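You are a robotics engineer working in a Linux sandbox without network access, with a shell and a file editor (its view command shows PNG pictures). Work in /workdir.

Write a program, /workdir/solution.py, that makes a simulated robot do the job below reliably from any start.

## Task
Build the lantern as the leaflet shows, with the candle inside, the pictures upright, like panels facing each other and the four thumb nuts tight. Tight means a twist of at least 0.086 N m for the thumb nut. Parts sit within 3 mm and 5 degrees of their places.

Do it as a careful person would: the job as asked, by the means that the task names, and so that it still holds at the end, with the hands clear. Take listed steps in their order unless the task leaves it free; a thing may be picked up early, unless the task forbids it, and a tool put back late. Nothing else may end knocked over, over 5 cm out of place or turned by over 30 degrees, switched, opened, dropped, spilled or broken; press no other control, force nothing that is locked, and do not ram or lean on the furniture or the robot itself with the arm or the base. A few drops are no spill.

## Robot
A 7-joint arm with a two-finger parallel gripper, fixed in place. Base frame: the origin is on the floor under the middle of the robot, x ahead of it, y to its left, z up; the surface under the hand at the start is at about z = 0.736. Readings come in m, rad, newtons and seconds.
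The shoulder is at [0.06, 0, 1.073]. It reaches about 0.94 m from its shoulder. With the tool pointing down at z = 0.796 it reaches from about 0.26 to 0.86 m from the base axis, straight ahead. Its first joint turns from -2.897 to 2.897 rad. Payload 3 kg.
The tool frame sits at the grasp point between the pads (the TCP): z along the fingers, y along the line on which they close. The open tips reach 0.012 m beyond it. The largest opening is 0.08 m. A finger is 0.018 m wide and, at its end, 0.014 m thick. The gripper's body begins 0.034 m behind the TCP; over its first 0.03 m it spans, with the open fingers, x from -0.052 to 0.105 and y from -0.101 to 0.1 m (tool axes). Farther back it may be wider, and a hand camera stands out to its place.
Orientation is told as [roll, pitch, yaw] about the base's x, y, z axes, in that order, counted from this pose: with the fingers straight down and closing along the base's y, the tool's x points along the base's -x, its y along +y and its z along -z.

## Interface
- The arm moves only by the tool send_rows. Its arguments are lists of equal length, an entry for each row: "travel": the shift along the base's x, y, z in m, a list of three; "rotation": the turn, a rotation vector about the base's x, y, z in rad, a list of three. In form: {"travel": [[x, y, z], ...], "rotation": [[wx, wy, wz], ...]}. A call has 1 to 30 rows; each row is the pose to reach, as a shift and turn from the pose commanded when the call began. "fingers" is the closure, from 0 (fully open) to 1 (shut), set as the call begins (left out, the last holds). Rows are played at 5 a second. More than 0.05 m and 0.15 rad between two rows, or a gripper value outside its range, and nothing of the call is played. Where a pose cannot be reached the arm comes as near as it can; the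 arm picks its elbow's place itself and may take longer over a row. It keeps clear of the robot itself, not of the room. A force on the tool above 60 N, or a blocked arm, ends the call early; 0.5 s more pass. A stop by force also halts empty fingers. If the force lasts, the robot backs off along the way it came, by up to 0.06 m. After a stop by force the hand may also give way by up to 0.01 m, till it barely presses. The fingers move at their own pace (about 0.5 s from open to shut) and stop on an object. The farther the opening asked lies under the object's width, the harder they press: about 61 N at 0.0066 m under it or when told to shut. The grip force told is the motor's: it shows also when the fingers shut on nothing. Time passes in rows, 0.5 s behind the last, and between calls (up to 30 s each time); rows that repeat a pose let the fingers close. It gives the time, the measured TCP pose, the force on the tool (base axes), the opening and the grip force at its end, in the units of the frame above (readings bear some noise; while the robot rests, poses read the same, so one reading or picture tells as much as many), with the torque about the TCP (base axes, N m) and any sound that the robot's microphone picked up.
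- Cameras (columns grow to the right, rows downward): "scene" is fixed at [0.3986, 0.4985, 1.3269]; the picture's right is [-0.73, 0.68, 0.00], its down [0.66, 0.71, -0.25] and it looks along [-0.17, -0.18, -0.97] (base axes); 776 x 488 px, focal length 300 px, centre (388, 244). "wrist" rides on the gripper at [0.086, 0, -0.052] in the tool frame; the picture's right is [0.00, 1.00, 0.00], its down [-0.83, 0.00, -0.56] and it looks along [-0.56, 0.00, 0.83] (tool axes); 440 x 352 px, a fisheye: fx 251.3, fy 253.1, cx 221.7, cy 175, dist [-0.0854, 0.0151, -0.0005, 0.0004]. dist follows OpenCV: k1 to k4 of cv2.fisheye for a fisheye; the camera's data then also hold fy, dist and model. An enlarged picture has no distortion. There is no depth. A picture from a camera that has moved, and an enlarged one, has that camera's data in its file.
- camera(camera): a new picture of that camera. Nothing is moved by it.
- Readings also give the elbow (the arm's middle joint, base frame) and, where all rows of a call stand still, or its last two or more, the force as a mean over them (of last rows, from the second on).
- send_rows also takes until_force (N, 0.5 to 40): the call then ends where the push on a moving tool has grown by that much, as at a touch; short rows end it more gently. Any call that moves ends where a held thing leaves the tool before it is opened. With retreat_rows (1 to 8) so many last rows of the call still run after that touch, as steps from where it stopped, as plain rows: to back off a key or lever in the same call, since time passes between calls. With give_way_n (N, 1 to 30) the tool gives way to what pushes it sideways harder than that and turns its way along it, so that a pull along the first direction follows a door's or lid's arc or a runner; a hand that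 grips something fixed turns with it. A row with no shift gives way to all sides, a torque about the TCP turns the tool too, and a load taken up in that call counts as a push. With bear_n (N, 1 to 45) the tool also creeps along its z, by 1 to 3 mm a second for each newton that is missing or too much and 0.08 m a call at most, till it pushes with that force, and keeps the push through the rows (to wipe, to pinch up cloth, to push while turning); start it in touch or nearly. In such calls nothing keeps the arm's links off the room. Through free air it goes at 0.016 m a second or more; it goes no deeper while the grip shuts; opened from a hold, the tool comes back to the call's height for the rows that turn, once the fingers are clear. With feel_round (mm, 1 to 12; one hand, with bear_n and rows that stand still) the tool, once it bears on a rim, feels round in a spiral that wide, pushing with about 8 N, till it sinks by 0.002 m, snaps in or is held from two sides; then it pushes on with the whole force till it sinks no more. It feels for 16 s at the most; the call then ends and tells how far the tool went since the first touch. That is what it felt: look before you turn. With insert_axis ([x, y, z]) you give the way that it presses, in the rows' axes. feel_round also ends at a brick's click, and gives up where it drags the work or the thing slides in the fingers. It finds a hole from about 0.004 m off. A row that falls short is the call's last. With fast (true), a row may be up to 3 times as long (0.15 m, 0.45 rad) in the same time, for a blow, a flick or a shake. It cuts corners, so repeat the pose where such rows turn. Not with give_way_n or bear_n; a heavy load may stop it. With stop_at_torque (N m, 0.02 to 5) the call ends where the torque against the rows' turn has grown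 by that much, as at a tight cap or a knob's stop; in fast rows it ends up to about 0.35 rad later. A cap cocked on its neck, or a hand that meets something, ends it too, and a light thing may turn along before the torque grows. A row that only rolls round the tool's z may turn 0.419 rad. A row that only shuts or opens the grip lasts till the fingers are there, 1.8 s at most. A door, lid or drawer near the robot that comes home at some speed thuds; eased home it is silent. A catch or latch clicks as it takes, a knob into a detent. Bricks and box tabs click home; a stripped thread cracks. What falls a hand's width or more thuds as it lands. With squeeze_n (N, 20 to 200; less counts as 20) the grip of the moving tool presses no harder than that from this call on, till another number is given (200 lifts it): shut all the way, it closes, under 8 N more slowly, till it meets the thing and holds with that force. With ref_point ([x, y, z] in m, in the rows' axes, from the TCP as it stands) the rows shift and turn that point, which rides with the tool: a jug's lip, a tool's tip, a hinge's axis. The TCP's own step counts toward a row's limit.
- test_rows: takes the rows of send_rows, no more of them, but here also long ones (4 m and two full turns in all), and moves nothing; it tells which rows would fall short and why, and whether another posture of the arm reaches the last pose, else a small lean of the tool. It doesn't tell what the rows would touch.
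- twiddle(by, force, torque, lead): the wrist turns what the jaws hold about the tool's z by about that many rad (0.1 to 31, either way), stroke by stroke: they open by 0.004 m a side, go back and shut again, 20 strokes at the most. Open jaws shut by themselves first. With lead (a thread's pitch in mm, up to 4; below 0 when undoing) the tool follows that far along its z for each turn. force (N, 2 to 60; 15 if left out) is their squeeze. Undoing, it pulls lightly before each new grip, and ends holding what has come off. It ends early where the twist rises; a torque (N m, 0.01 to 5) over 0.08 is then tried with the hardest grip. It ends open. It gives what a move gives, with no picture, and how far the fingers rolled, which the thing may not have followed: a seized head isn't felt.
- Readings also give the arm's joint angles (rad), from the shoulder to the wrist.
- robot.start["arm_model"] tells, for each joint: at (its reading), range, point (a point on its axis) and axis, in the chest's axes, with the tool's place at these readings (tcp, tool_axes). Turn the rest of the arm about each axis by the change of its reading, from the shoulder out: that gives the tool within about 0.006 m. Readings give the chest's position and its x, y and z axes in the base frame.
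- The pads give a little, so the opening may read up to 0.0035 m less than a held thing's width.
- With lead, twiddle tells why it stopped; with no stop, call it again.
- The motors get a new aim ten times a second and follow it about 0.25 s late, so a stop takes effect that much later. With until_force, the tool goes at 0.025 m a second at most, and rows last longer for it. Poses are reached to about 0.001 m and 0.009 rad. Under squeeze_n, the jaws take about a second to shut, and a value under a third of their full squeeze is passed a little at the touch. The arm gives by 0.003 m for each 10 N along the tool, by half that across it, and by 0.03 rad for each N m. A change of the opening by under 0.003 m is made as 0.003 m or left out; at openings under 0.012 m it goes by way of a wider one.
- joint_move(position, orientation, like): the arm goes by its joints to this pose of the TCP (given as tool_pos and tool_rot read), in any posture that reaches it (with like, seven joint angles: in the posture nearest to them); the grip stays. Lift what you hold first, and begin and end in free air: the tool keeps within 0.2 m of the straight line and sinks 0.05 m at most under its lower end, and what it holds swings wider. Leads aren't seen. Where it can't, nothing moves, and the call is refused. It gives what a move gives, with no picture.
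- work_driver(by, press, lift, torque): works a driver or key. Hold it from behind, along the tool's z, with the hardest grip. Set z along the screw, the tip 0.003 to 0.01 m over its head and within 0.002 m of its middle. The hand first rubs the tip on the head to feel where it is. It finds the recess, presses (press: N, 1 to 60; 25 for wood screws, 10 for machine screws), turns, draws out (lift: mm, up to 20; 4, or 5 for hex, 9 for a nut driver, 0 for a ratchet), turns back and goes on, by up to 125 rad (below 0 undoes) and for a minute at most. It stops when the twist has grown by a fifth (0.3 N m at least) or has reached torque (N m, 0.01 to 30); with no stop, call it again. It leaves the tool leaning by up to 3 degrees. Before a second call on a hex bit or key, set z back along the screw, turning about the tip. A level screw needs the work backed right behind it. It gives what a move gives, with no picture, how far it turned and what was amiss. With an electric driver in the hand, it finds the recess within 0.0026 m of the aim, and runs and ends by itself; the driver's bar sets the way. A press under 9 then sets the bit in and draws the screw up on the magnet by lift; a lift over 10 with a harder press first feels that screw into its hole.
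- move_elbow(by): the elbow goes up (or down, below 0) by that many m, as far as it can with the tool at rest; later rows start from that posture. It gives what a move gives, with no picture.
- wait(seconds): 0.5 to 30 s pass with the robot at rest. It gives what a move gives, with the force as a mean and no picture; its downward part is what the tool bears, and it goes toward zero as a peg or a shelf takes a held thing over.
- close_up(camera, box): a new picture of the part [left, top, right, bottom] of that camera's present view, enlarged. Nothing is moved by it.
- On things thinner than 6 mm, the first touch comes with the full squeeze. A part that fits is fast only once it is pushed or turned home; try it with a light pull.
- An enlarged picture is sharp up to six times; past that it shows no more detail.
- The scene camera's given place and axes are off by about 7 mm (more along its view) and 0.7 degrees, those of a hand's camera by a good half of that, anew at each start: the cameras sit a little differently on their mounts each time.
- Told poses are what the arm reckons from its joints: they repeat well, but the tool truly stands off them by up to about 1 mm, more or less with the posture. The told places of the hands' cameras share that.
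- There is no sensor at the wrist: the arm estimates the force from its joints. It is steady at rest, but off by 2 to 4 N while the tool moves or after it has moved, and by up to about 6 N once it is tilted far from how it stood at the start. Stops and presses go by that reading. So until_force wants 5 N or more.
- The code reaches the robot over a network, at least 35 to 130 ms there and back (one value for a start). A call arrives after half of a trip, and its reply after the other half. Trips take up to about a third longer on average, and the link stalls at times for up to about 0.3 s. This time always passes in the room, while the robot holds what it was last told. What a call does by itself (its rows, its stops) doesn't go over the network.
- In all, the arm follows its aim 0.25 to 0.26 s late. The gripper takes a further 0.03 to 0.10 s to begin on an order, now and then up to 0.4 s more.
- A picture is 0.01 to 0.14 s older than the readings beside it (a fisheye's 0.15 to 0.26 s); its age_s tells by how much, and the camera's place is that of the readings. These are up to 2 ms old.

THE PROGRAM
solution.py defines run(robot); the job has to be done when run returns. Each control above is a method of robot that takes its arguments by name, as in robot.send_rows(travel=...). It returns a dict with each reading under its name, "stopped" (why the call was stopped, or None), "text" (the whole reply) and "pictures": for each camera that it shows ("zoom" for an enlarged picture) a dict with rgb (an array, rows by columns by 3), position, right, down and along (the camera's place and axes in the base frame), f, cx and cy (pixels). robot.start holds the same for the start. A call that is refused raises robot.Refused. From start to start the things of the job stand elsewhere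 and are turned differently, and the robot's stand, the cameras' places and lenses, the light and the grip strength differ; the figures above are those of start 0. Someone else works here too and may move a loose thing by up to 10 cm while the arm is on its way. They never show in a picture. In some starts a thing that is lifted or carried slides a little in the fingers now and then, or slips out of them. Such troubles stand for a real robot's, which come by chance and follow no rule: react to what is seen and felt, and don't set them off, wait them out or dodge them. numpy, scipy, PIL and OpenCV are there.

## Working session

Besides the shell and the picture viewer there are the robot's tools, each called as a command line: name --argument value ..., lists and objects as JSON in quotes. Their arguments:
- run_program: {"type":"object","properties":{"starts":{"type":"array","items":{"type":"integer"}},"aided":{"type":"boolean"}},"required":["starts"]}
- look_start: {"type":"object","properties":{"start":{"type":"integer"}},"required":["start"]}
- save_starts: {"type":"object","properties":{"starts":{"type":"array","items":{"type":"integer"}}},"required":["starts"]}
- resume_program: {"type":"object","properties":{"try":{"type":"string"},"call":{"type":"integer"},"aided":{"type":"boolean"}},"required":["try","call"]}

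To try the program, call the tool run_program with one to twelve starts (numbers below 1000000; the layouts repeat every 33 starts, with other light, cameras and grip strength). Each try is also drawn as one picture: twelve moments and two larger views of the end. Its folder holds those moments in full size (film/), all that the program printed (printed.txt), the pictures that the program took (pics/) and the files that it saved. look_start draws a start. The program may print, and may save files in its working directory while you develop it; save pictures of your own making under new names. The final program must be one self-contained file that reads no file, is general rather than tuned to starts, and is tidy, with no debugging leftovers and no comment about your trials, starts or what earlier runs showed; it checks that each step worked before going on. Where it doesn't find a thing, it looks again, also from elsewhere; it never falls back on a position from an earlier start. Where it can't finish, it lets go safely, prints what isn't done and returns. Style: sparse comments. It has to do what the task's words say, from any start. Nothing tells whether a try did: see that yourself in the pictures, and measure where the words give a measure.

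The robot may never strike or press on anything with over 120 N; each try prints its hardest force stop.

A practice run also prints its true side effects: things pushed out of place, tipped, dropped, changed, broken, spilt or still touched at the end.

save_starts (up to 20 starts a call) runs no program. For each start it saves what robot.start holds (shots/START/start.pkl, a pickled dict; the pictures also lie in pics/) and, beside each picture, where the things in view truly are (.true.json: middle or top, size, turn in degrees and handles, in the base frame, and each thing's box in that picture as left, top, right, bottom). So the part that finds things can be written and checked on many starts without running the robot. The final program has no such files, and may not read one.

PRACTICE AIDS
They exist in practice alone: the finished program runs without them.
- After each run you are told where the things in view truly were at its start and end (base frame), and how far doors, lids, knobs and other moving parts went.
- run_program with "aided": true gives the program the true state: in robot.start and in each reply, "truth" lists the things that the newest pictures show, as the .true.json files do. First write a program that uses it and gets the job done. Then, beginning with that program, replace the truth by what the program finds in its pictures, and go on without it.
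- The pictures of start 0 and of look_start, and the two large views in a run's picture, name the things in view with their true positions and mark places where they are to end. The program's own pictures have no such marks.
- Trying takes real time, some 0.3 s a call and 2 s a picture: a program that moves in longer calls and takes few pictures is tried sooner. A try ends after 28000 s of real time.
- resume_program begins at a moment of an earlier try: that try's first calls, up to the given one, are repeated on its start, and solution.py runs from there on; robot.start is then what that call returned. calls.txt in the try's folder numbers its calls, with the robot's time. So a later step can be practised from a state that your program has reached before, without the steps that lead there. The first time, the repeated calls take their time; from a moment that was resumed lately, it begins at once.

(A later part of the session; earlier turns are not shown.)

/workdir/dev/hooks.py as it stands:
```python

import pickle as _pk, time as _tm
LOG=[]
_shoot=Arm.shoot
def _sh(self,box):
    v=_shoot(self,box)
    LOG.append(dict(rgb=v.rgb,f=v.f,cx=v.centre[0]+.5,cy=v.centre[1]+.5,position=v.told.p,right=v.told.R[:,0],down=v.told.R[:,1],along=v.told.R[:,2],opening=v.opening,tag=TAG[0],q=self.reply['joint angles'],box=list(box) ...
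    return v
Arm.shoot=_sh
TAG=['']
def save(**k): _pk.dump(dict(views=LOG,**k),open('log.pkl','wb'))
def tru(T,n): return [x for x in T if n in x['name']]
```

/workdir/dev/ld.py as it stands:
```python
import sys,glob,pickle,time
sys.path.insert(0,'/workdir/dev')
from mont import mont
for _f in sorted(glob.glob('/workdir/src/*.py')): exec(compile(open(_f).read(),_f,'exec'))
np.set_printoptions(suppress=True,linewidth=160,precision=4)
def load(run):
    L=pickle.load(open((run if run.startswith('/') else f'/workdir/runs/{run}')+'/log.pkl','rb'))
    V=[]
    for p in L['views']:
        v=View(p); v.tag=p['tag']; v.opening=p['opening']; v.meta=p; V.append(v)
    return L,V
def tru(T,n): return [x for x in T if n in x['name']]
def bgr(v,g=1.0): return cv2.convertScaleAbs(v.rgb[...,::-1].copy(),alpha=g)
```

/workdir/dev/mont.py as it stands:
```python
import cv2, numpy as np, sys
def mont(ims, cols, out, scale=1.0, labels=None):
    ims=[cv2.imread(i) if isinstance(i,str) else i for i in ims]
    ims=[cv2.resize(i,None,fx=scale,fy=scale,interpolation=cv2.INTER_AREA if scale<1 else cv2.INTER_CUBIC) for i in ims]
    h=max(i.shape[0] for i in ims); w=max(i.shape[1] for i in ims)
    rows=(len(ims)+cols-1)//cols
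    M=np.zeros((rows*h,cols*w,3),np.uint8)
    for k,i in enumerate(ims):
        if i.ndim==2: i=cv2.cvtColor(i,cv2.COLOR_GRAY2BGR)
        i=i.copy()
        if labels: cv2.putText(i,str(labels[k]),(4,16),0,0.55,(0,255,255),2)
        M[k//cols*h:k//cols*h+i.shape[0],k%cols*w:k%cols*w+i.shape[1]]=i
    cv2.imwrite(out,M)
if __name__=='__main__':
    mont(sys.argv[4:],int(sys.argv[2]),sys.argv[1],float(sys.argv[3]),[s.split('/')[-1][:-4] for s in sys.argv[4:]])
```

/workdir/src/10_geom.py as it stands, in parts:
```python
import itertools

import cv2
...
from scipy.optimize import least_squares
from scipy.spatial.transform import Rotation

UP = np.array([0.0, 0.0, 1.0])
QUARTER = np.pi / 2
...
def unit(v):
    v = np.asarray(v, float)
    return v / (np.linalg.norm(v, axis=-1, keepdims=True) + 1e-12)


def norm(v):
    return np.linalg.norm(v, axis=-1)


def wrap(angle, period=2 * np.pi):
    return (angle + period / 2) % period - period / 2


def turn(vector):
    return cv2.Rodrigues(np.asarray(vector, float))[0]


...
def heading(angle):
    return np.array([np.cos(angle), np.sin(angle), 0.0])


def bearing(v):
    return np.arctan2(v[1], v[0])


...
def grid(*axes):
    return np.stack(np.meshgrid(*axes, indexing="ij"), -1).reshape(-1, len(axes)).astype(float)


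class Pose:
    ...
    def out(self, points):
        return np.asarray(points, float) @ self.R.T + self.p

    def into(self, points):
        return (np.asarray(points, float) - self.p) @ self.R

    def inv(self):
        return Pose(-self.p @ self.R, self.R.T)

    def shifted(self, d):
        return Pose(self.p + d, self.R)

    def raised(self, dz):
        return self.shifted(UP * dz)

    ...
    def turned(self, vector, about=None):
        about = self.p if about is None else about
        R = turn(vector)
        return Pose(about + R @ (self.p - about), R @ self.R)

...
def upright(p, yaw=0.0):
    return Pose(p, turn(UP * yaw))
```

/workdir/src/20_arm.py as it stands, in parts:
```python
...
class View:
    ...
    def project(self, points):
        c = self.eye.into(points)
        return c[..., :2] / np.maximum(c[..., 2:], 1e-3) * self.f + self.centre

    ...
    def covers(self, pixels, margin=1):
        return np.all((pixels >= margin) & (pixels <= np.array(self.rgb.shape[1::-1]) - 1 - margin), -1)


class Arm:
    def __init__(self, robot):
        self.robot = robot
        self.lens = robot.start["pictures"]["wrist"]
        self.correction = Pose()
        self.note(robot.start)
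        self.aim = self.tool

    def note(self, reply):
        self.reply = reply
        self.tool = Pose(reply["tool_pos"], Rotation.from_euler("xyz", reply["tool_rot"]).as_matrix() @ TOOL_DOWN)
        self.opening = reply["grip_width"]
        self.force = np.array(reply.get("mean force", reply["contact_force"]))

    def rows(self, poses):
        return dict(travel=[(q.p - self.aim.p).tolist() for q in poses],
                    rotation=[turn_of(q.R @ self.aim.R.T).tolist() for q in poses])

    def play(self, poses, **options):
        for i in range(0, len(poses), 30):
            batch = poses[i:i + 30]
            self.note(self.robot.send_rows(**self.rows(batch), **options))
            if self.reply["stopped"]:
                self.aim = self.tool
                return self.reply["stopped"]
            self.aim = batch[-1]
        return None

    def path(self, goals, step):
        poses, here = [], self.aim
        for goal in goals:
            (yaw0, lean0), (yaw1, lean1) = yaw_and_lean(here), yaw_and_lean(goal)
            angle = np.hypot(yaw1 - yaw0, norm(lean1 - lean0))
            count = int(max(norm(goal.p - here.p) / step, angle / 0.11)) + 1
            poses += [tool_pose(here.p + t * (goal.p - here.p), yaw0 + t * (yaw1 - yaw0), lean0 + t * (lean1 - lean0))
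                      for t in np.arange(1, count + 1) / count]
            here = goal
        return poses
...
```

View /workdir/v/a.png

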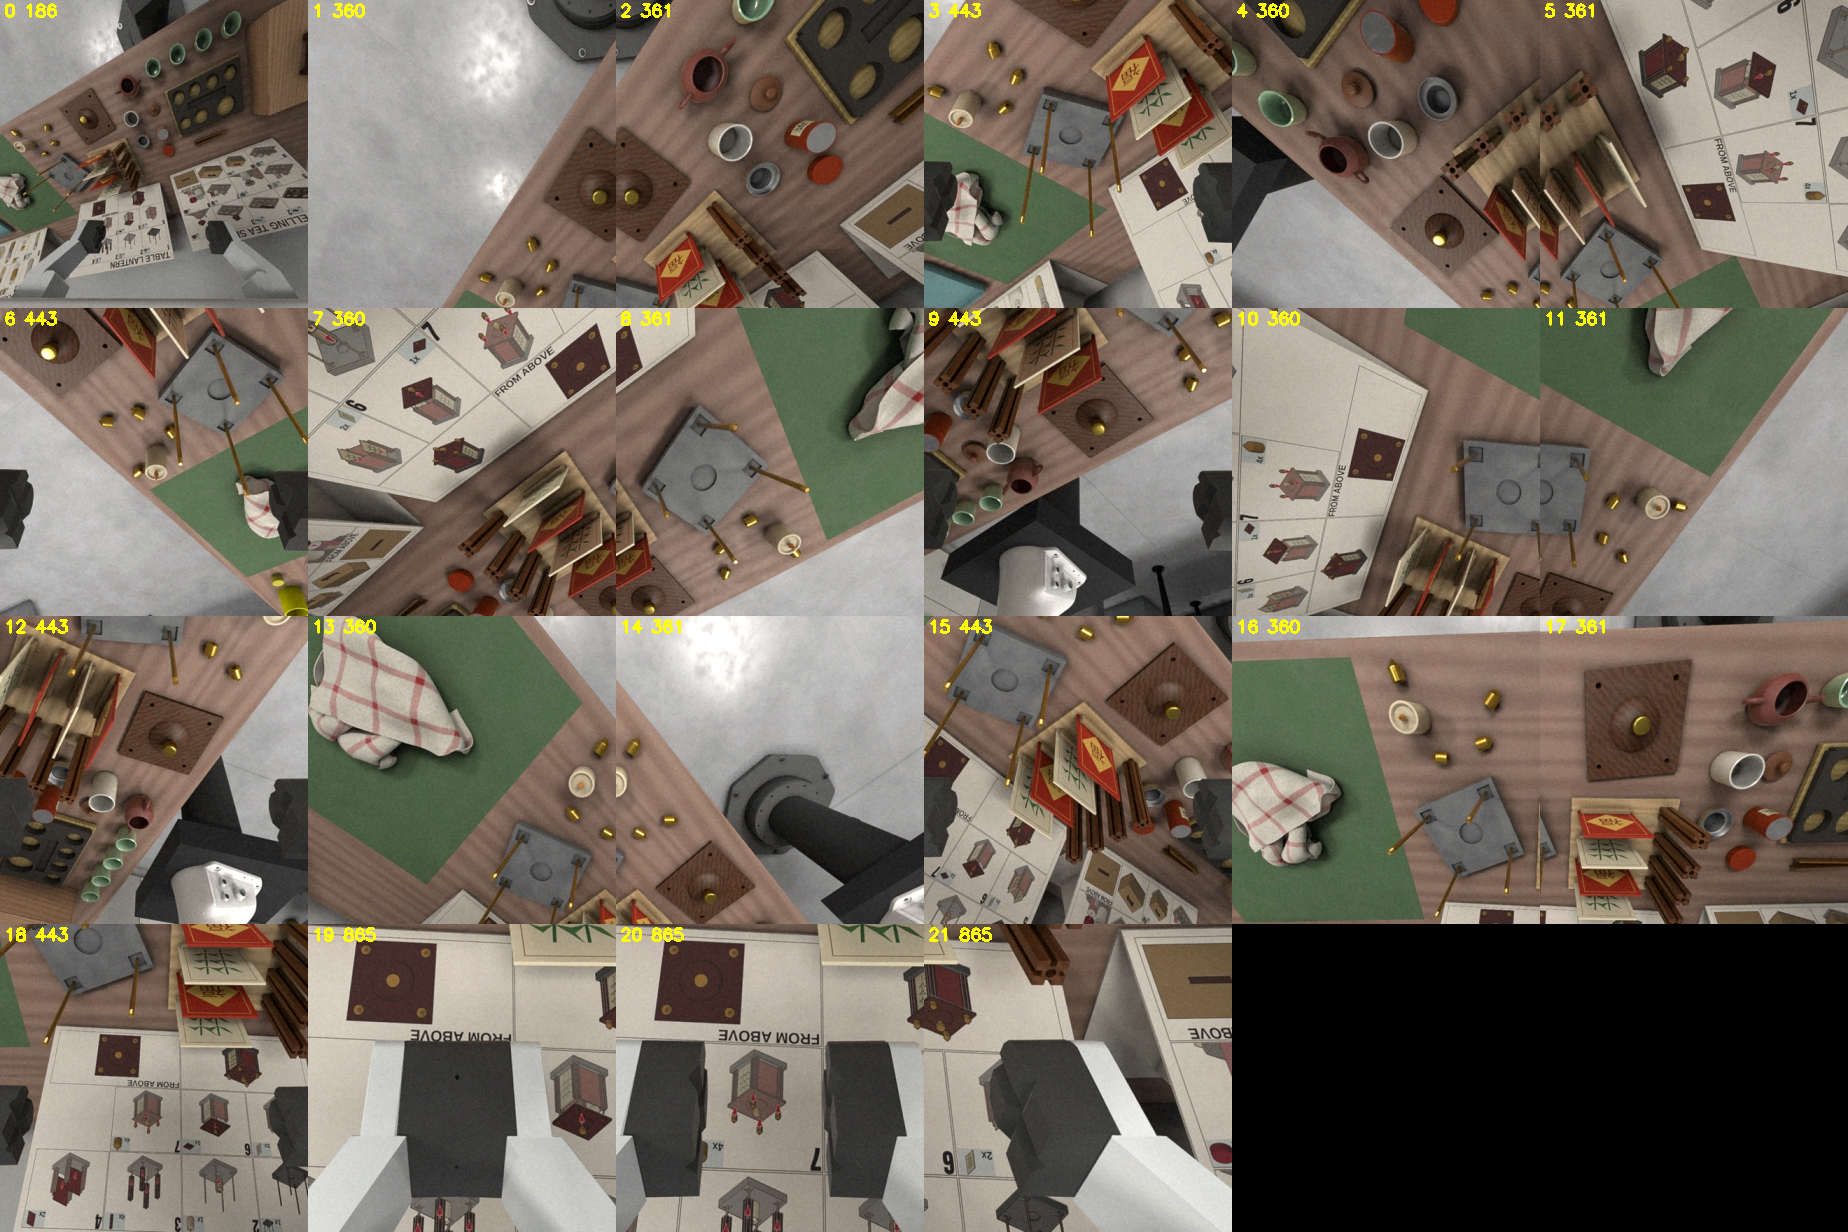

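View /workdir/v/b.png

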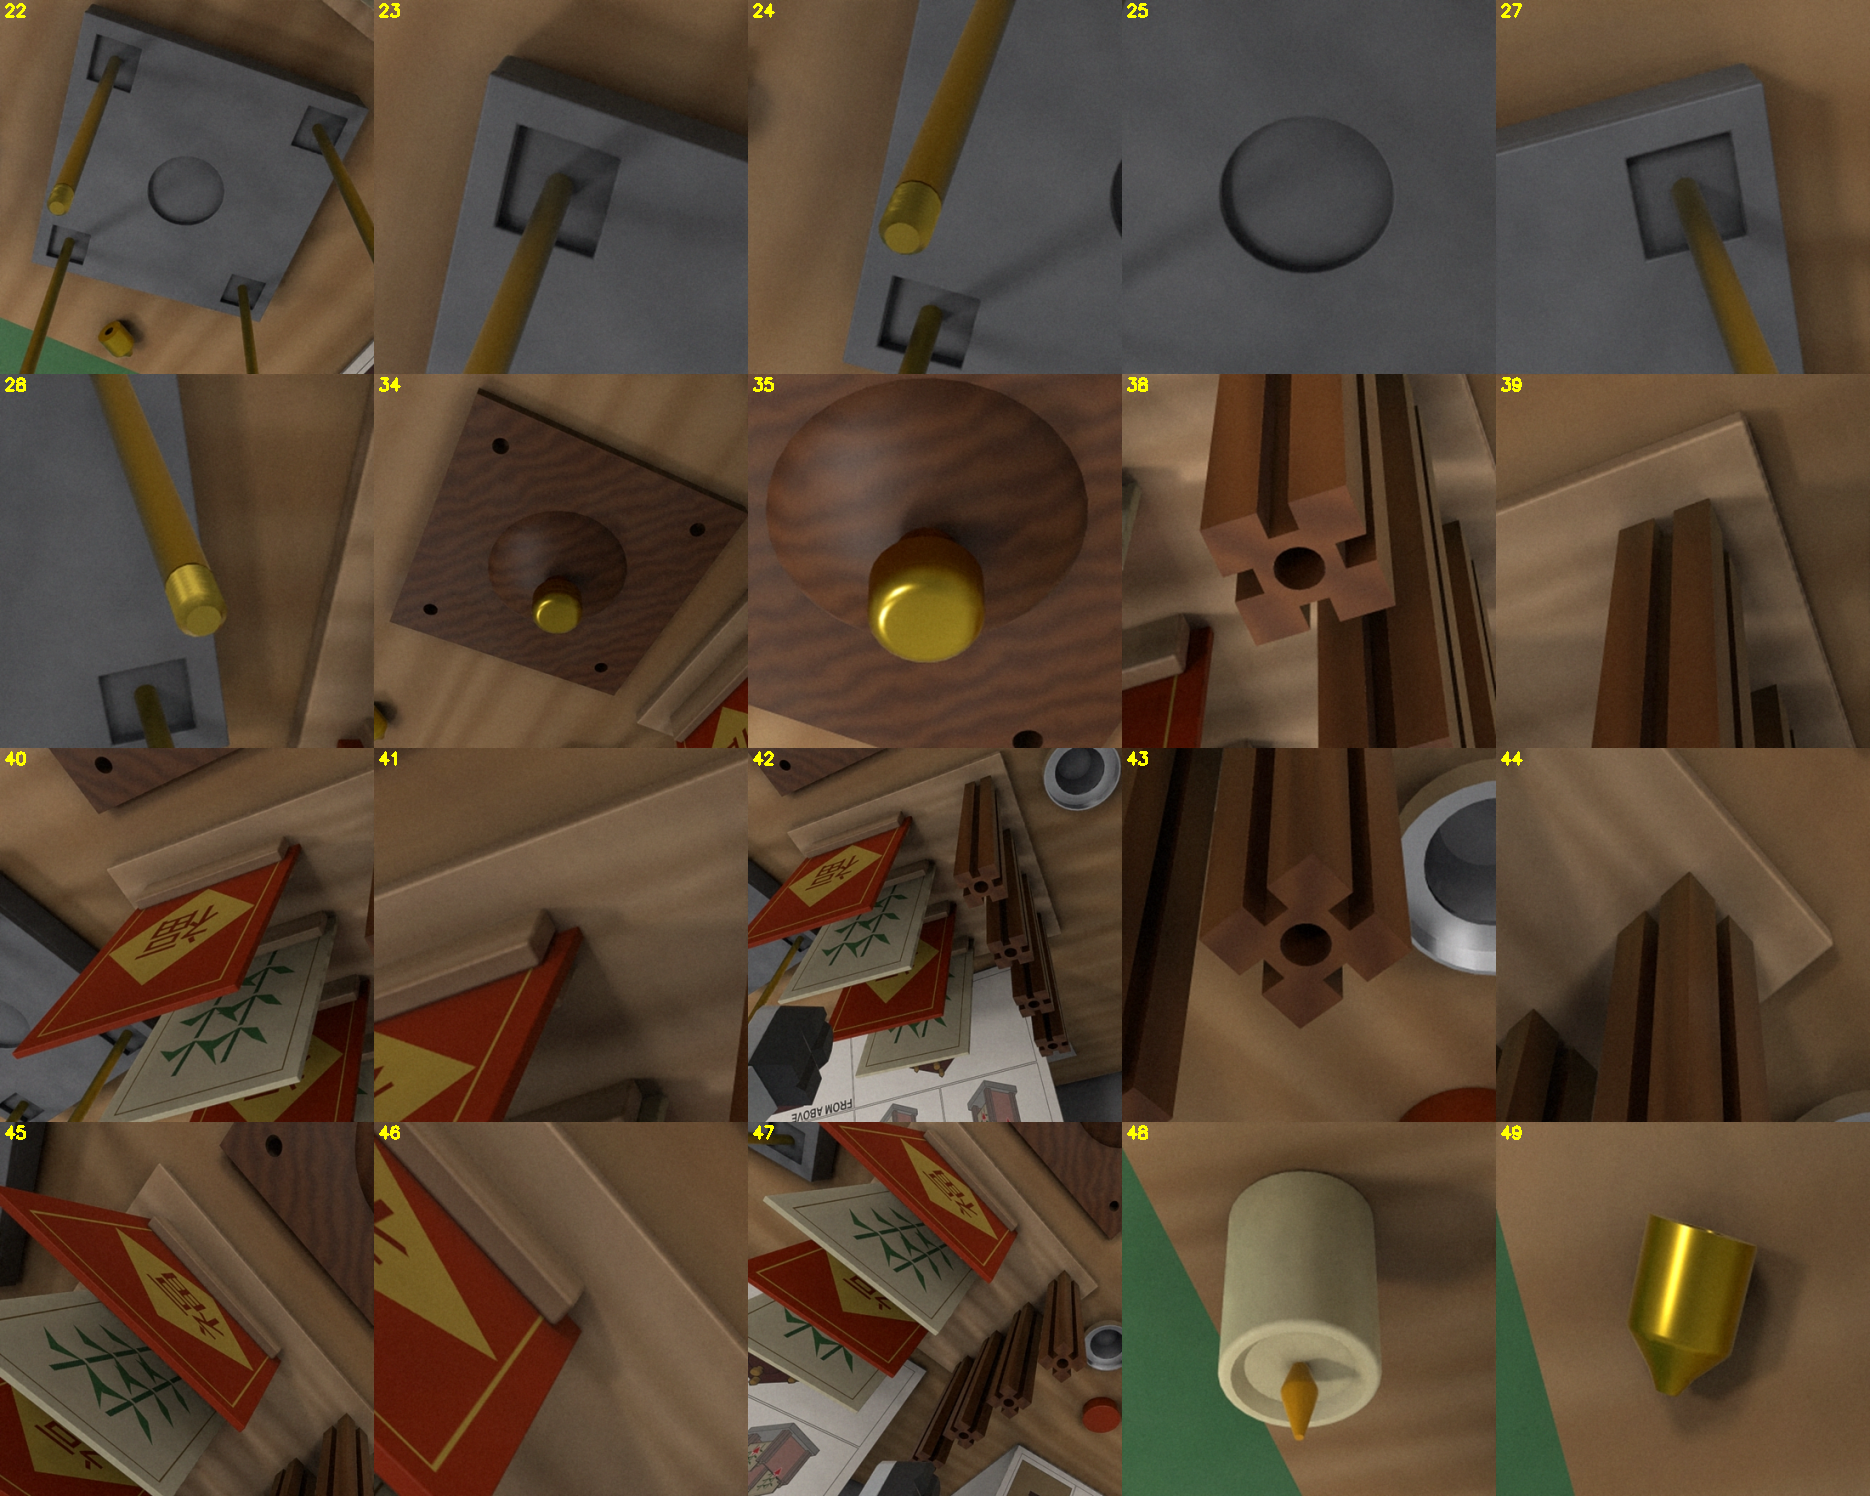

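```bash
cd /workdir; python3 - <<'E'
import re
s=open('src/10_geom.py').read()
s=s.replace("import itertools\n","import copy\nimport itertools\nfrom functools import cached_property\n").replace("from scipy.spatial.transform","from scipy.spatial import ConvexHull, cKDTree\nfrom scipy.spatial.transform")
open('src/10_geom.py','w').write(s)
s=open('src/20_arm.py').read()
s=s.replace('''- 1 - margin), -1)

''','''- 1 - margin), -1)

    def colours(self, points):
        column, row = np.moveaxis(np.clip(np.rint(self.project(points)), 0, len(self.rgb) - 1).astype(int), -1, 0)
        return self.smooth[row, column]

    def in_hand(self):
        """The same picture, placed in the tool's frame."""
        view = copy.copy(self)
        view.eye, view.tool = self.tool.inv() @ self.eye, Pose()
        return view

    @cached_property
    def smooth(self):
        return cv2.GaussianBlur(self.rgb.astype(np.float32), (0, 0), 0.9)

    @cached_property
    def edges(self):
        """Edge points to a fraction of a pixel, and the angles of their normals."""
        image = np.sqrt(self.smooth + 12)
        gx, gy = cv2.Scharr(image, -1, 1, 0) / 32, cv2.Scharr(image, -1, 0, 1) / 32
        xx, xy, yy = (gx * gx).sum(2), (gx * gy).sum(2), (gy * gy).sum(2)
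        strength = np.sqrt((xx + yy + np.hypot(xx - yy, 2 * xy)) / 2)
        at = np.argwhere(strength > max(0.05, 3.5 * np.percentile(strength, 25))).T
        peak, angle = strength[tuple(at)], np.arctan2(2 * xy, xx - yy)[tuple(at)] / 2
        step = np.array([np.sin(angle), np.cos(angle)])
        ahead, behind = (ndimage.map_coordinates(strength, at + s * step, order=1, cval=99) for s in (1, -1))
        keep = (peak > ahead) & (peak >= behind)
        shift = (ahead - behind)[keep] / (2 * (2 * peak - ahead - behind)[keep])
        return (at[:, keep] + shift * step[:, keep]).T[:, ::-1], angle[keep]

    @cached_property
    def edge_maps(self):
        """For eight directions, each pixel's distance to the nearest such edge point and its number."""
        pixels, angle = self.edges
        column, row = np.rint(pixels).astype(int).T
        distance, number = [], []
        for direction in np.arange(8) * np.pi / 8:
            chosen = np.flatnonzero(np.abs(wrap(angle - direction, np.pi)) < 0.4)
            owner = np.full(self.rgb.shape[:2], -1, np.int32)
            owner[row[chosen], column[chosen]] = chosen
            far, label = cv2.distanceTransformWithLabels(np.uint8(owner < 0), cv2.DIST_L2, 5, labelType=cv2.DIST_LABEL_PIXEL)
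            distance.append(np.minimum(far, 999).astype(np.float16))
            number.append(np.r_[0, owner[owner >= 0]].astype(np.uint16)[label])
        return np.array(distance), np.array(number)

''')
open('src/20_arm.py','w').write(s)
E
cat > src/25_fit.py <<'E'
# ---------------------------------------------------------------- shapes and their fit to pictures

SQUARE = np.array([[1, 1, 0], [-1, 1, 0], [-1, -1, 0], [1, -1, 0]], float)


def circle(radius, z, count=24):
    return np.array([radius * heading(a) + z * UP for a in np.arange(count) * 2 * np.pi / count])


class Shape:
    """Sampled edges, turned surfaces with moving outlines, and convex solids that hide things."""

    def __init__(self, spacing):
        self.spacing = spacing
        self.points, self.tangents = np.zeros((0, 3)), np.zeros((0, 3))
        self.turned = np.zeros((0, 5))
        self.solids = []

    def line(self, a, b, spacing=None):
        a, b = np.array(a, float), np.array(b, float)
        count = max(2, round(norm(b - a) / (spacing or self.spacing)))
        self.points = np.vstack([self.points, a + np.outer((np.arange(count) + 0.5) / count, b - a)])
        self.tangents = np.vstack([self.tangents, np.tile(unit(b - a), (count, 1))])

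    def loop(self, corners, spacing=None):
        for a, b in zip(corners, np.roll(corners, -1, 0)):
            self.line(a, b, spacing)

    def ring(self, radius, z, count, at=(0, 0, 0)):
        self.points = np.vstack([self.points, circle(radius, z, count) + at])
        self.tangents = np.vstack([self.tangents, np.cross(UP, circle(1, 0, count))])

    def solid(self, corners):
        self.solids.append((np.array(corners), np.unique(ConvexHull(corners).equations.round(7), axis=0)))

    def block(self, low, high):
        self.solid(grid(*zip(low, high)))

    def lathe(self, profile, at=(0, 0, 0), spacing=None):
        for (r0, z0), (r1, z1) in zip(profile, profile[1:]):
            count = round((z1 - z0) / (spacing or self.spacing))
            for t in (np.arange(count) + 0.5) / max(count, 1):
                row = [at[0], at[1], z0 + t * (z1 - z0), r0 + t * (r1 - r0), (r1 - r0) / (z1 - z0)]
                self.turned = np.vstack([self.turned, row])
        self.solid(np.vstack([circle(r, z, 16) for r, z in profile]) + at)

    @cached_property
    def corners(self):
        return np.vstack([corners for corners, _ in self.solids])

    def outline(self, eye):
        centre, radius, slope = self.turned[:, :3], self.turned[:, 3:4], self.turned[:, 4:]
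        sight = (eye - centre) * [1, 1, 0]
        cosine = (radius + slope * (eye[2] - centre[:, 2:])) / (norm(sight)[:, None] + 1e-9)
        seen = np.abs(cosine[:, 0]) < 0.95
        points, tangents = [self.points], [self.tangents]
        for side in (1, -1):
            outward = cosine * unit(sight) + side * np.sqrt(np.abs(1 - cosine ** 2)) * np.cross(UP, unit(sight))
            points.append((centre + radius * outward)[seen])
            tangents.append(unit(UP + slope * outward)[seen])
        return np.vstack(points), np.vstack(tangents)

    def hides(self, points, eye, margin):
        hidden = np.zeros(len(points), bool)
        for _, planes in self.solids:
            start = points @ planes[:, :3].T + planes[:, 3] - margin
            rate = (eye - points) @ planes[:, :3].T + 1e-12
            cut = -start / rate
            hidden |= np.where(rate < 0, cut, 0).max(1, initial=0) < np.where(rate > 0, cut, 1).min(1, initial=1)
        return hidden


def finger_shape():
    shape = Shape(0)
    shape.block([-0.009, 0, -0.006], [0.009, 0.0125, 0.0122])
    shape.solid(np.vstack([grid([-0.0105, 0.0105], [0.007, 0.015], [0.003]), grid([-0.0105, 0.0105], [0.012, 0.027], [-0.02, -0.04])]))
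    return shape


FINGER = finger_shape()


def in_sight(view, points, others=()):
    """Which points lie in the picture, behind neither the hand nor the other (shape, pose) pairs."""
    seen = view.covers(view.project(points), 3)
    local, eye = view.tool.into(points), view.tool.into(view.eye.p)
    seen &= local[:, 2] - eye[2] > 0.33 * (eye[0] - local[:, 0])
    gap = np.array([0, view.opening / 2, 0])
    for mirror in ([1, 1, 1], [1, -1, 1]):
        seen[seen] = ~FINGER.hides(local[seen] * mirror - gap, eye * mirror - gap, 0.0008)
    for shape, pose in others:
        seen[seen] = ~shape.hides(pose.into(points[seen]), pose.into(view.eye.p), 0.0005)
    return seen


def freedoms(x=0.0, y=0.0, z=0.0, rx=0.0, ry=0.0, rz=0.0):
    """How far a thing may be shifted and turned along its own axes."""
    sizes = np.array([x, y, z, rx, ry, rz])
    return np.diag(sizes)[sizes > 0]


class Trace:
    """A shape's visible edge samples in one view."""

    def __init__(self, shape, pose, view, others):
        eye = pose.into(view.eye.p)
        points, tangents = shape.outline(eye)
        seen = ~shape.hides(points, eye, -0.00005) & in_sight(view, pose.out(points), others)
        seen &= norm(np.cross(tangents, unit(points - eye))) > 0.2
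        self.view, self.points, self.tangents = view, points[seen], tangents[seen]

    def place(self, pose, free, pivot):
        view, world = self.view, pose.out(self.points)
        self.pixels = view.project(world)
        self.normals = unit(view.project(pose.out(self.points + 1e-5 * self.tangents)) - self.pixels) @ [[0, 1], [-1, 0]]
        self.bins = np.rint(bearing(self.normals.T) * 8 / np.pi).astype(int) % 8
        self.scale = view.f / view.eye.into(world)[:, 2]
        flow = free[:, None, :3] + np.cross(free[:, None, 3:], self.points - pivot)
        self.flow = (view.project(pose.out(self.points + 1e-3 * flow)) - self.pixels) * 1e3

    def look_up(self, table, pixels):
        column, row = np.moveaxis(np.clip(np.rint(pixels), 0, table.shape[1] - 1).astype(np.int32), -1, 0)
        return table[self.bins, row, column]

    def votes(self, steps, tolerance):
        distance = self.look_up(self.view.edge_maps[0], self.pixels + np.tensordot(steps, self.flow, 1))
        return np.maximum(0, 1 - distance / (1.5 + tolerance * self.scale)).sum(-1)

    def misses(self):
        offset = self.view.edges[0][self.look_up(self.view.edge_maps[1], self.pixels)] - self.pixels
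        across = np.sum(offset * self.normals, 1)
        return across, np.maximum(np.abs(across), norm(offset) - 1.5)


def fit(shape, pose, views, free, others=(), pivot=(0, 0, 0), step=0.0015, tries=4):
    """The pose within the given freedoms that best explains the edges seen, and the share it explains."""
    pivot = np.array(pivot, float)

    def moved(start, amounts):
        twist = amounts @ free
        return start @ Pose().turned(twist[3:], pivot).shifted(twist[:3])

    def traces_at(at):
        return [t for t in (Trace(shape, at, view, others) for view in views) if len(t.points) and len(t.view.edges[1])]

    def refine(at):
        traces = traces_at(at)
        if sum(len(t.points) for t in traces) < 8:
            return at, 0.0
        for tolerance in step * np.array([1.2, 1.2, 0.8, 0.5, 0.3, 0.2, 0.2]):
            matrix, vector, hits = np.eye(len(free)) * 0.5, np.zeros(len(free)), []
            for t in traces:
                t.place(at, free, pivot)
                across, distance = t.misses()
                weight = np.maximum(0, 1 - (distance / (1.3 + tolerance * t.scale)) ** 2) ** 2
                slope = np.sum(t.flow * t.normals, 2)
                matrix += (slope * weight) @ slope.T
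                vector += (slope * weight) @ across
                hits.append(weight)
            at = moved(at, np.linalg.solve(matrix, vector))
        return at, np.concatenate(hits).mean()

    traces = traces_at(pose)
    if not traces:
        return pose, 0.0
    lever = np.vstack([t.points for t in traces]) - pivot
    spans = np.array([np.percentile(norm(f[:3] + np.cross(f[3:], lever)), 80) for f in free])
    while np.prod(2 * np.rint(spans / step) + 1) > 30000:
        step *= 1.15
    steps = grid(*[np.linspace(-1, 1, 2 * n + 1) * (n > 0) for n in np.rint(spans / step).astype(int)])
    votes = np.zeros(len(steps))
    for t in traces:
        t.place(pose, free, pivot)
        votes += np.concatenate([t.votes(steps[i:i + 2000], step) for i in range(0, len(steps), 2000)])
    results = []
    while len(results) < tries and votes.max() >= 0:
        best = steps[votes.argmax()]
        results.append(refine(moved(pose, best)))
        votes[norm((steps - best) * spans) < 1.9 * step] = -1
    return max(results, key=lambda result: result[1])


E
cat > dev/viz.py <<'E'
from ld import *
def draw(v,items,g=1.4,edges=False,others=()):
    im=bgr(v,g)
    if edges:
        c,r=np.rint(v.edges[0]).astype(int).T; im[r,c]=(255,160,0)
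    for sh,po in items:
        t=Trace(sh,po,v,others)
        if not len(t.points): continue
        t.place(po,freedoms(x=1),np.zeros(3)); d=t.misses()[1]
        for u,e in zip(t.pixels,d): cv2.circle(im,tuple(np.rint(u*16).astype(int)),16,(0,255,0) if e<1.5 else (255,0,255),-1,cv2.LINE_AA,4)
    return im
def setcal(V,c):
    for v in V: v.eye=v.told@c
E
cat > dev/t2.py <<'E'
from viz import *
def one(V,pose,build,vals,free,name):
    best=[]
    for x in vals:
        s=Shape(0.003); build(s,x); p,sc=fit(s,pose,V,free,tries=2,step=0.001); best.append((sc,x,p))
    sc=np.array([b[0] for b in best]); w=np.maximum(sc-0.85*sc.max(),0); x=(w*vals).sum()/w.sum()
    s=Shape(0.003); build(s,x); p,sc=fit(s,pose,V,free,step=0.001)
    print('  %-12s size %.2f'%(name,x*1e3),(pose.into(p.p)*1e3).round(2),'yaw %.2f'%np.degrees(wrap(p.yaw-pose.yaw)),'%.2f'%sc); return s,p
ims=[]
for run in ('009_start4','009_start18','009_start22'):
    L,V=load(run); setcal(V,Pose(*pickle.load(open(f'/workdir/runs/{run}/cal.pkl','rb')))); T=L['truth']; print(run)
    P=lambda n:upright(tru(T,n)[0]['centre'][:2]+[tru(T,'base')[0]['foot_top_z'][0]],np.radians(tru(T,n)[0]['yaw']))
    W=[v for v in V if v.tag=='base']; F=freedoms(.001,.001,.006,rz=.01); it=[]
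    it.append(one(W,P('base'),lambda s,x:s.ring(x,.02,60),np.arange(.018,.022,.0002),F[:3],'recess z20'))
    def rods(s,x):
        for c in SQUARE: s.lathe([(.003,.02),(.003,.15)],c*x)
    it.append(one(W,P('base'),rods,np.arange(.050,.054,.0002),F[[0,1,3]],'rods'))
    h=abs(it[-1][0].turned[0,0])
    it.append(one(W,P('base'),lambda s,x:[s.loop(SQUARE*x+c*h+UP*.02) for c in SQUARE],np.arange(.0096,.0116,.0001),F,'socket z20'))
    it.append(one(W,P('base'),lambda s,x:[s.ring(x,.162,20,c*h) for c in SQUARE],np.arange(.0012,.0024,.0001),F/[[1],[1],[3],[1]],'tip z162'))
    it.append(one(W,P('base'),lambda s,x:[s.lathe([(x,.02),(x,.15)],c*h) for c in SQUARE],np.arange(.0022,.0036,.0001),F[[0,1,3]],'rod r'))
    if run.endswith('18'): ims+=[draw(v,it,edges=True) for v in W[:3]]
    W=[v for v in V if v.tag=='roof']; it=[]
    it.append(one(W,P('roof'),lambda s,x:[s.ring(x,.006,20,c*h) for c in SQUARE],np.arange(.003,.0046,.0001),F,'hole z6'))
    it.append(one(W,P('roof'),lambda s,x:s.ring(x,.006,60),np.arange(.031,.038,.0005),F[:3],'dome z6'))
    it.append(one(W,P('roof'),lambda s,x:s.lathe([(x,.030),(x,.04)],spacing=.001),np.arange(.009,.0125,.0002),F[:2],'knob'))
    if run.endswith('18'): ims+=[draw(v,it,edges=True) for v in W[:2]]
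    W=[v for v in V if v.tag=='rack']; it=[]
    it.append(one(W,P('post'),lambda s,x:s.ring(x,.133,40),np.arange(.003,.0046,.0001),F[:3],'bore z133'))
    def gw(s,x):
        for k in range(4):
            for e in (1,-1): s.line(*upright([0,0,.133],k*QUARTER).out([[.006,e*x,0],[.01,e*x,0]]),.001)
    it.append(one(W,P('post'),gw,np.arange(.0016,.003,.0001),F,'groove hw'))
    it.append(one(W,P('post'),lambda s,x:[s.line(*upright([0,0,.133],k*QUARTER).out([[x,-.002,0],[x,.002,0]]),.0005) for k in range(4)],np.arange(.0046,.007,.0001),F,'groove floor'))
    if run.endswith('18'): ims+=[draw(v,it,edges=True) for v in (W[0],W[4],W[5])]
    W=[v for v in V if v.tag=='finger'][:1]
    if run.endswith('18'): ims+=[draw(v,[],edges=True) for v in W+V[-3:]]
mont(ims,4,'/workdir/v/a.png')
E
cd dev; time python3 t2.py
```

```text
009_start4
  recess z20   size 20.12 [-0.52 -0.05  3.55] yaw 0.00 0.88
  rods         size 52.02 [-0.59 -0.19  0.  ] yaw 0.14 0.76
  socket z20   size 10.65 [-0.62 -0.02  3.47] yaw 0.07 0.81
  tip z162     size 2.00 [-0.4  -0.35 -0.13] yaw 0.17 0.87
  rod r        size 2.85 [-0.61 -0.18  0.  ] yaw 0.13 0.83
  hole z6      size 3.66 [ 0.33 -0.62  1.89] yaw 0.43 0.95
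  dome z6      size 36.00 [ 0.38 -0.75  1.68] yaw 0.00 0.65
  knob         size 11.89 [ 0.26 -0.77  0.  ] yaw 0.00 0.94
  bore z133    size 3.34 [-0.08  0.76 -0.29] yaw 0.00 0.87
  groove hw    size 2.06 [-0.13  0.7  -0.26] yaw -0.25 0.86
  groove floor size 5.87 [-0.16  0.7  -0.25] yaw 1.27 0.87
009_start18
  recess z20   size 20.07 [-1.49  0.07  2.6 ] yaw 0.00 0.88
  rods         size 51.87 [-1.11  0.12  0.  ] yaw 0.22 0.70
  socket z20   size 10.62 [-1.46  0.01  2.56] yaw 0.20 0.78
  tip z162     size 2.03 [-1.02  0.02 -1.45] yaw 0.14 0.73
  rod r        size 2.80 [-1.14  0.1   0.  ] yaw 0.26 0.84
  hole z6      size 3.71 [-1.18 -0.61  0.55] yaw 0.21 0.92
  dome z6      size 35.76 [-1.14 -0.59  0.4 ] yaw 0.00 0.55
  knob         size 11.85 [-0.91 -0.51  0.  ] yaw 0.00 0.79
  bore z133    size 3.36 [-0.74 -0.98 -1.63] yaw 0.00 0.90
  groove hw    size 2.12 [-0.73 -1.   -1.64] yaw 0.26 0.89
  groove floor size 5.81 [-0.74 -0.97 -1.69] yaw 0.59 0.88
009_start22
  recess z20   size 20.05 [ 0.26 -1.62  2.05] yaw 0.00 0.92
  rods         size 52.06 [ 0.23 -1.25  0.  ] yaw -0.16 0.63
  socket z20   size 10.60 [ 0.2  -1.55  1.96] yaw -0.21 0.83
  tip z162     size 2.02 [ 0.22 -1.26 -1.99] yaw -0.19 0.77
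  rod r        size 2.80 [ 0.22 -1.29  0.  ] yaw -0.17 0.80
  hole z6      size 3.62 [1.68 1.18 0.14] yaw 0.10 0.86
  dome z6      size 35.86 [1.79 1.   0.29] yaw 0.00 0.49
  knob         size 11.80 [1.69 0.98 0.  ] yaw 0.00 0.82
  bore z133    size 3.31 [ 0.27 -1.21 -1.7 ] yaw 0.00 0.89
  groove hw    size 2.10 [ 0.28 -1.2  -1.76] yaw 0.23 0.87
  groove floor size 5.84 [ 0.27 -1.19 -1.79] yaw 0.59 0.88
real	0m18.270s
user	0m17.997s
sys	0m0.309s
```

View /workdir/v/a.png

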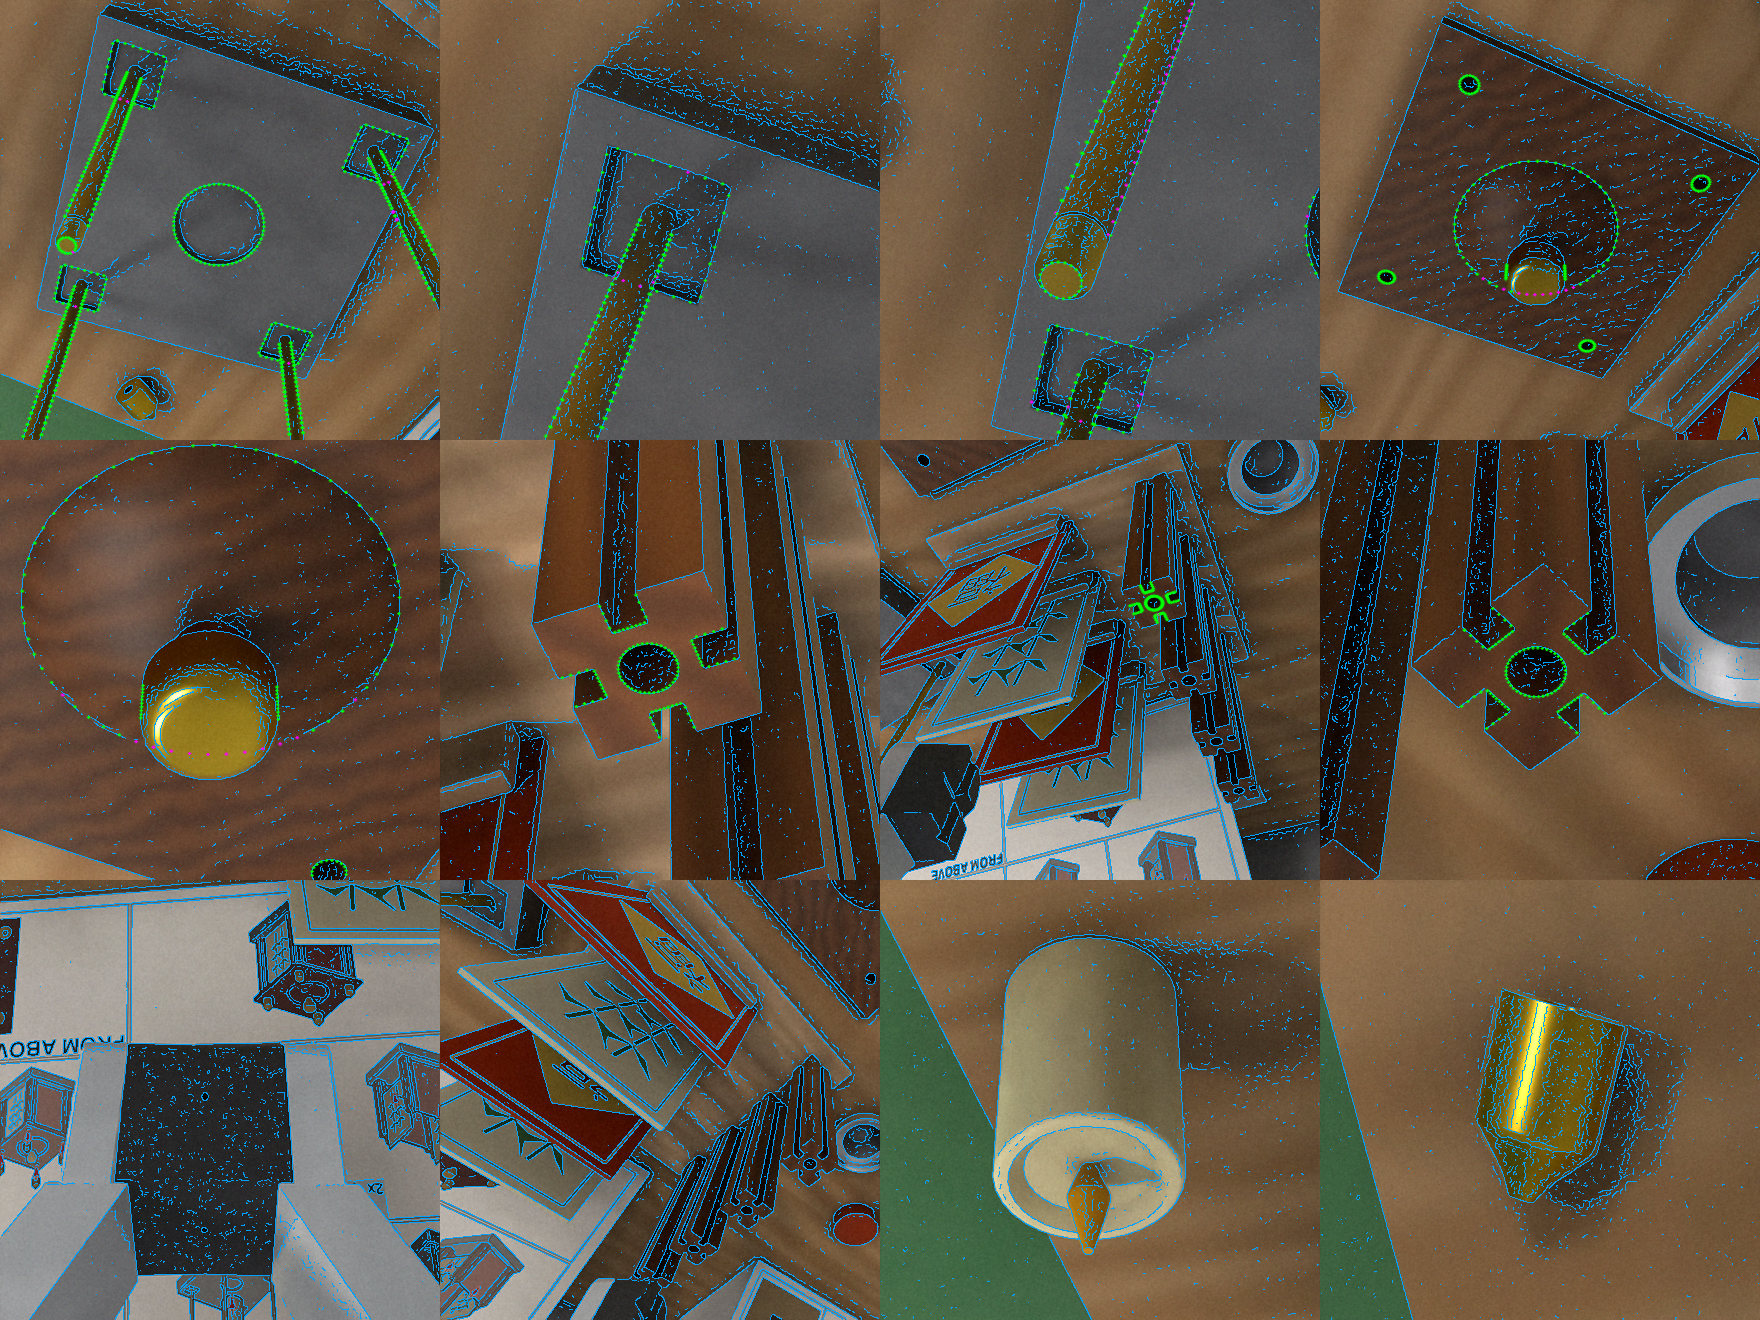

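```bash
cd /workdir
python3 - <<'E'
s=open('src/20_arm.py').read()
s=s.replace("np.sqrt(self.smooth + 12)","np.sqrt(self.smooth + 60)").replace("max(0.05, 3.5 * np.percentile(strength, 25))","max(0.04, 3.3 * np.percentile(strength, 25))")
s=s.replace('''        shift = (ahead''','''        ridges = np.zeros(strength.shape, np.uint8)
        ridges[tuple(at[:, keep])] = 1
        chain = cv2.connectedComponents(ridges)[1][tuple(at)]
        keep &= np.bincount(chain, peak)[chain] > 0.7
        shift = (ahead''')
open('src/20_arm.py','w').write(s)
E
cat > dev/t3.py <<'E'
from viz import *
def rect(v,pose,xr,yr,s,g=1.5):
    xs=np.arange(*xr,s); ys=np.arange(*yr,s)[::-1]
    X,Y=np.meshgrid(xs,ys); uv=v.project(pose.out(np.stack([X,Y,0*X],-1))).astype(np.float32)
    im=cv2.remap(bgr(v,g),uv[...,0],uv[...,1],1)
    st=0.005 if xr[1]-xr[0]<.06 else 0.01 if xr[1]-xr[0]<.14 else 0.02 if xr[1]-xr[0]<.3 else .05
    o=im.copy()
    for x in np.arange(np.ceil(xr[0]/st),xr[1]/st)*st:
        c=int(round((x-xs[0])/s)); cv2.line(o,(c,0),(c,999),(255,255,0),1); cv2.putText(im,'%.0f'%(x*1e3),(c+1,10),0,.33,(0,255,255))
    for y in np.arange(np.ceil(yr[0]/st),yr[1]/st)*st:
        c=int(round((ys[0]-y)/s)); cv2.line(o,(0,c),(999,c),(255,255,0),1); cv2.putText(im,'%.0f'%(y*1e3),(0,c-1),0,.33,(0,255,255))
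    return cv2.addWeighted(im,.78,o,.22,0)
def facing(v,p):
    d=unit((v.eye.p-p)*[1,1,0]); return Pose(p,np.array([np.cross(UP,d),UP,d]).T)
if __name__=='__main__':
  ims=[]
  for run in ('009_start4','009_start18','009_start22'):
    L,V=load(run); setcal(V,Pose(*pickle.load(open(f'/workdir/runs/{run}/cal.pkl','rb')))); T=L['truth']
    v=[v for v in V if v.tag=='finger'][0].in_hand()
    ims.append(rect(v,Pose([0.00875,0,0],np.array([[0,1,0],[0,0,1],[1,0,0]]).T),(-.014,.014),(-.011,.017),.028/440))
  L,V=load('009_start4'); setcal(V,Pose(*pickle.load(open(f'/workdir/runs/009_start4/cal.pkl','rb')))); T=L['truth']
  z=.7438; P=lambda n,i=0:upright(tru(T,n)[i]['centre'][:2]+[z],np.radians(tru(T,n)[i]['yaw']))
  ims.append(rect(V[-1],P('nut',1).raised(.009),(-.018,.018),(-.018,.018),.036/440))
  ims.append(rect(V[-2],facing(V[-2],P('candle').p),(-.045,.045),(-.02,.07),.09/440))
  ims.append(rect(V[37],facing(V[37],P('roof').p),(-.045,.045),(-.02,.07),.09/440))
  vert=Pose(R=turn([QUARTER,0,0]))
  ims.append(rect(V[45],P('red')@vert.shifted([0,-.0015,0]),(-.068,.068),(-.002,.134),.136/440))
  ims.append(rect(V[5],P('red').raised(.008),(-.14,.08),(-.04,.18),.22/440))
  mont(ims,4,'/workdir/v/a.png')
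E
cd dev; python3 t3.py
```

```text
(no output)
```

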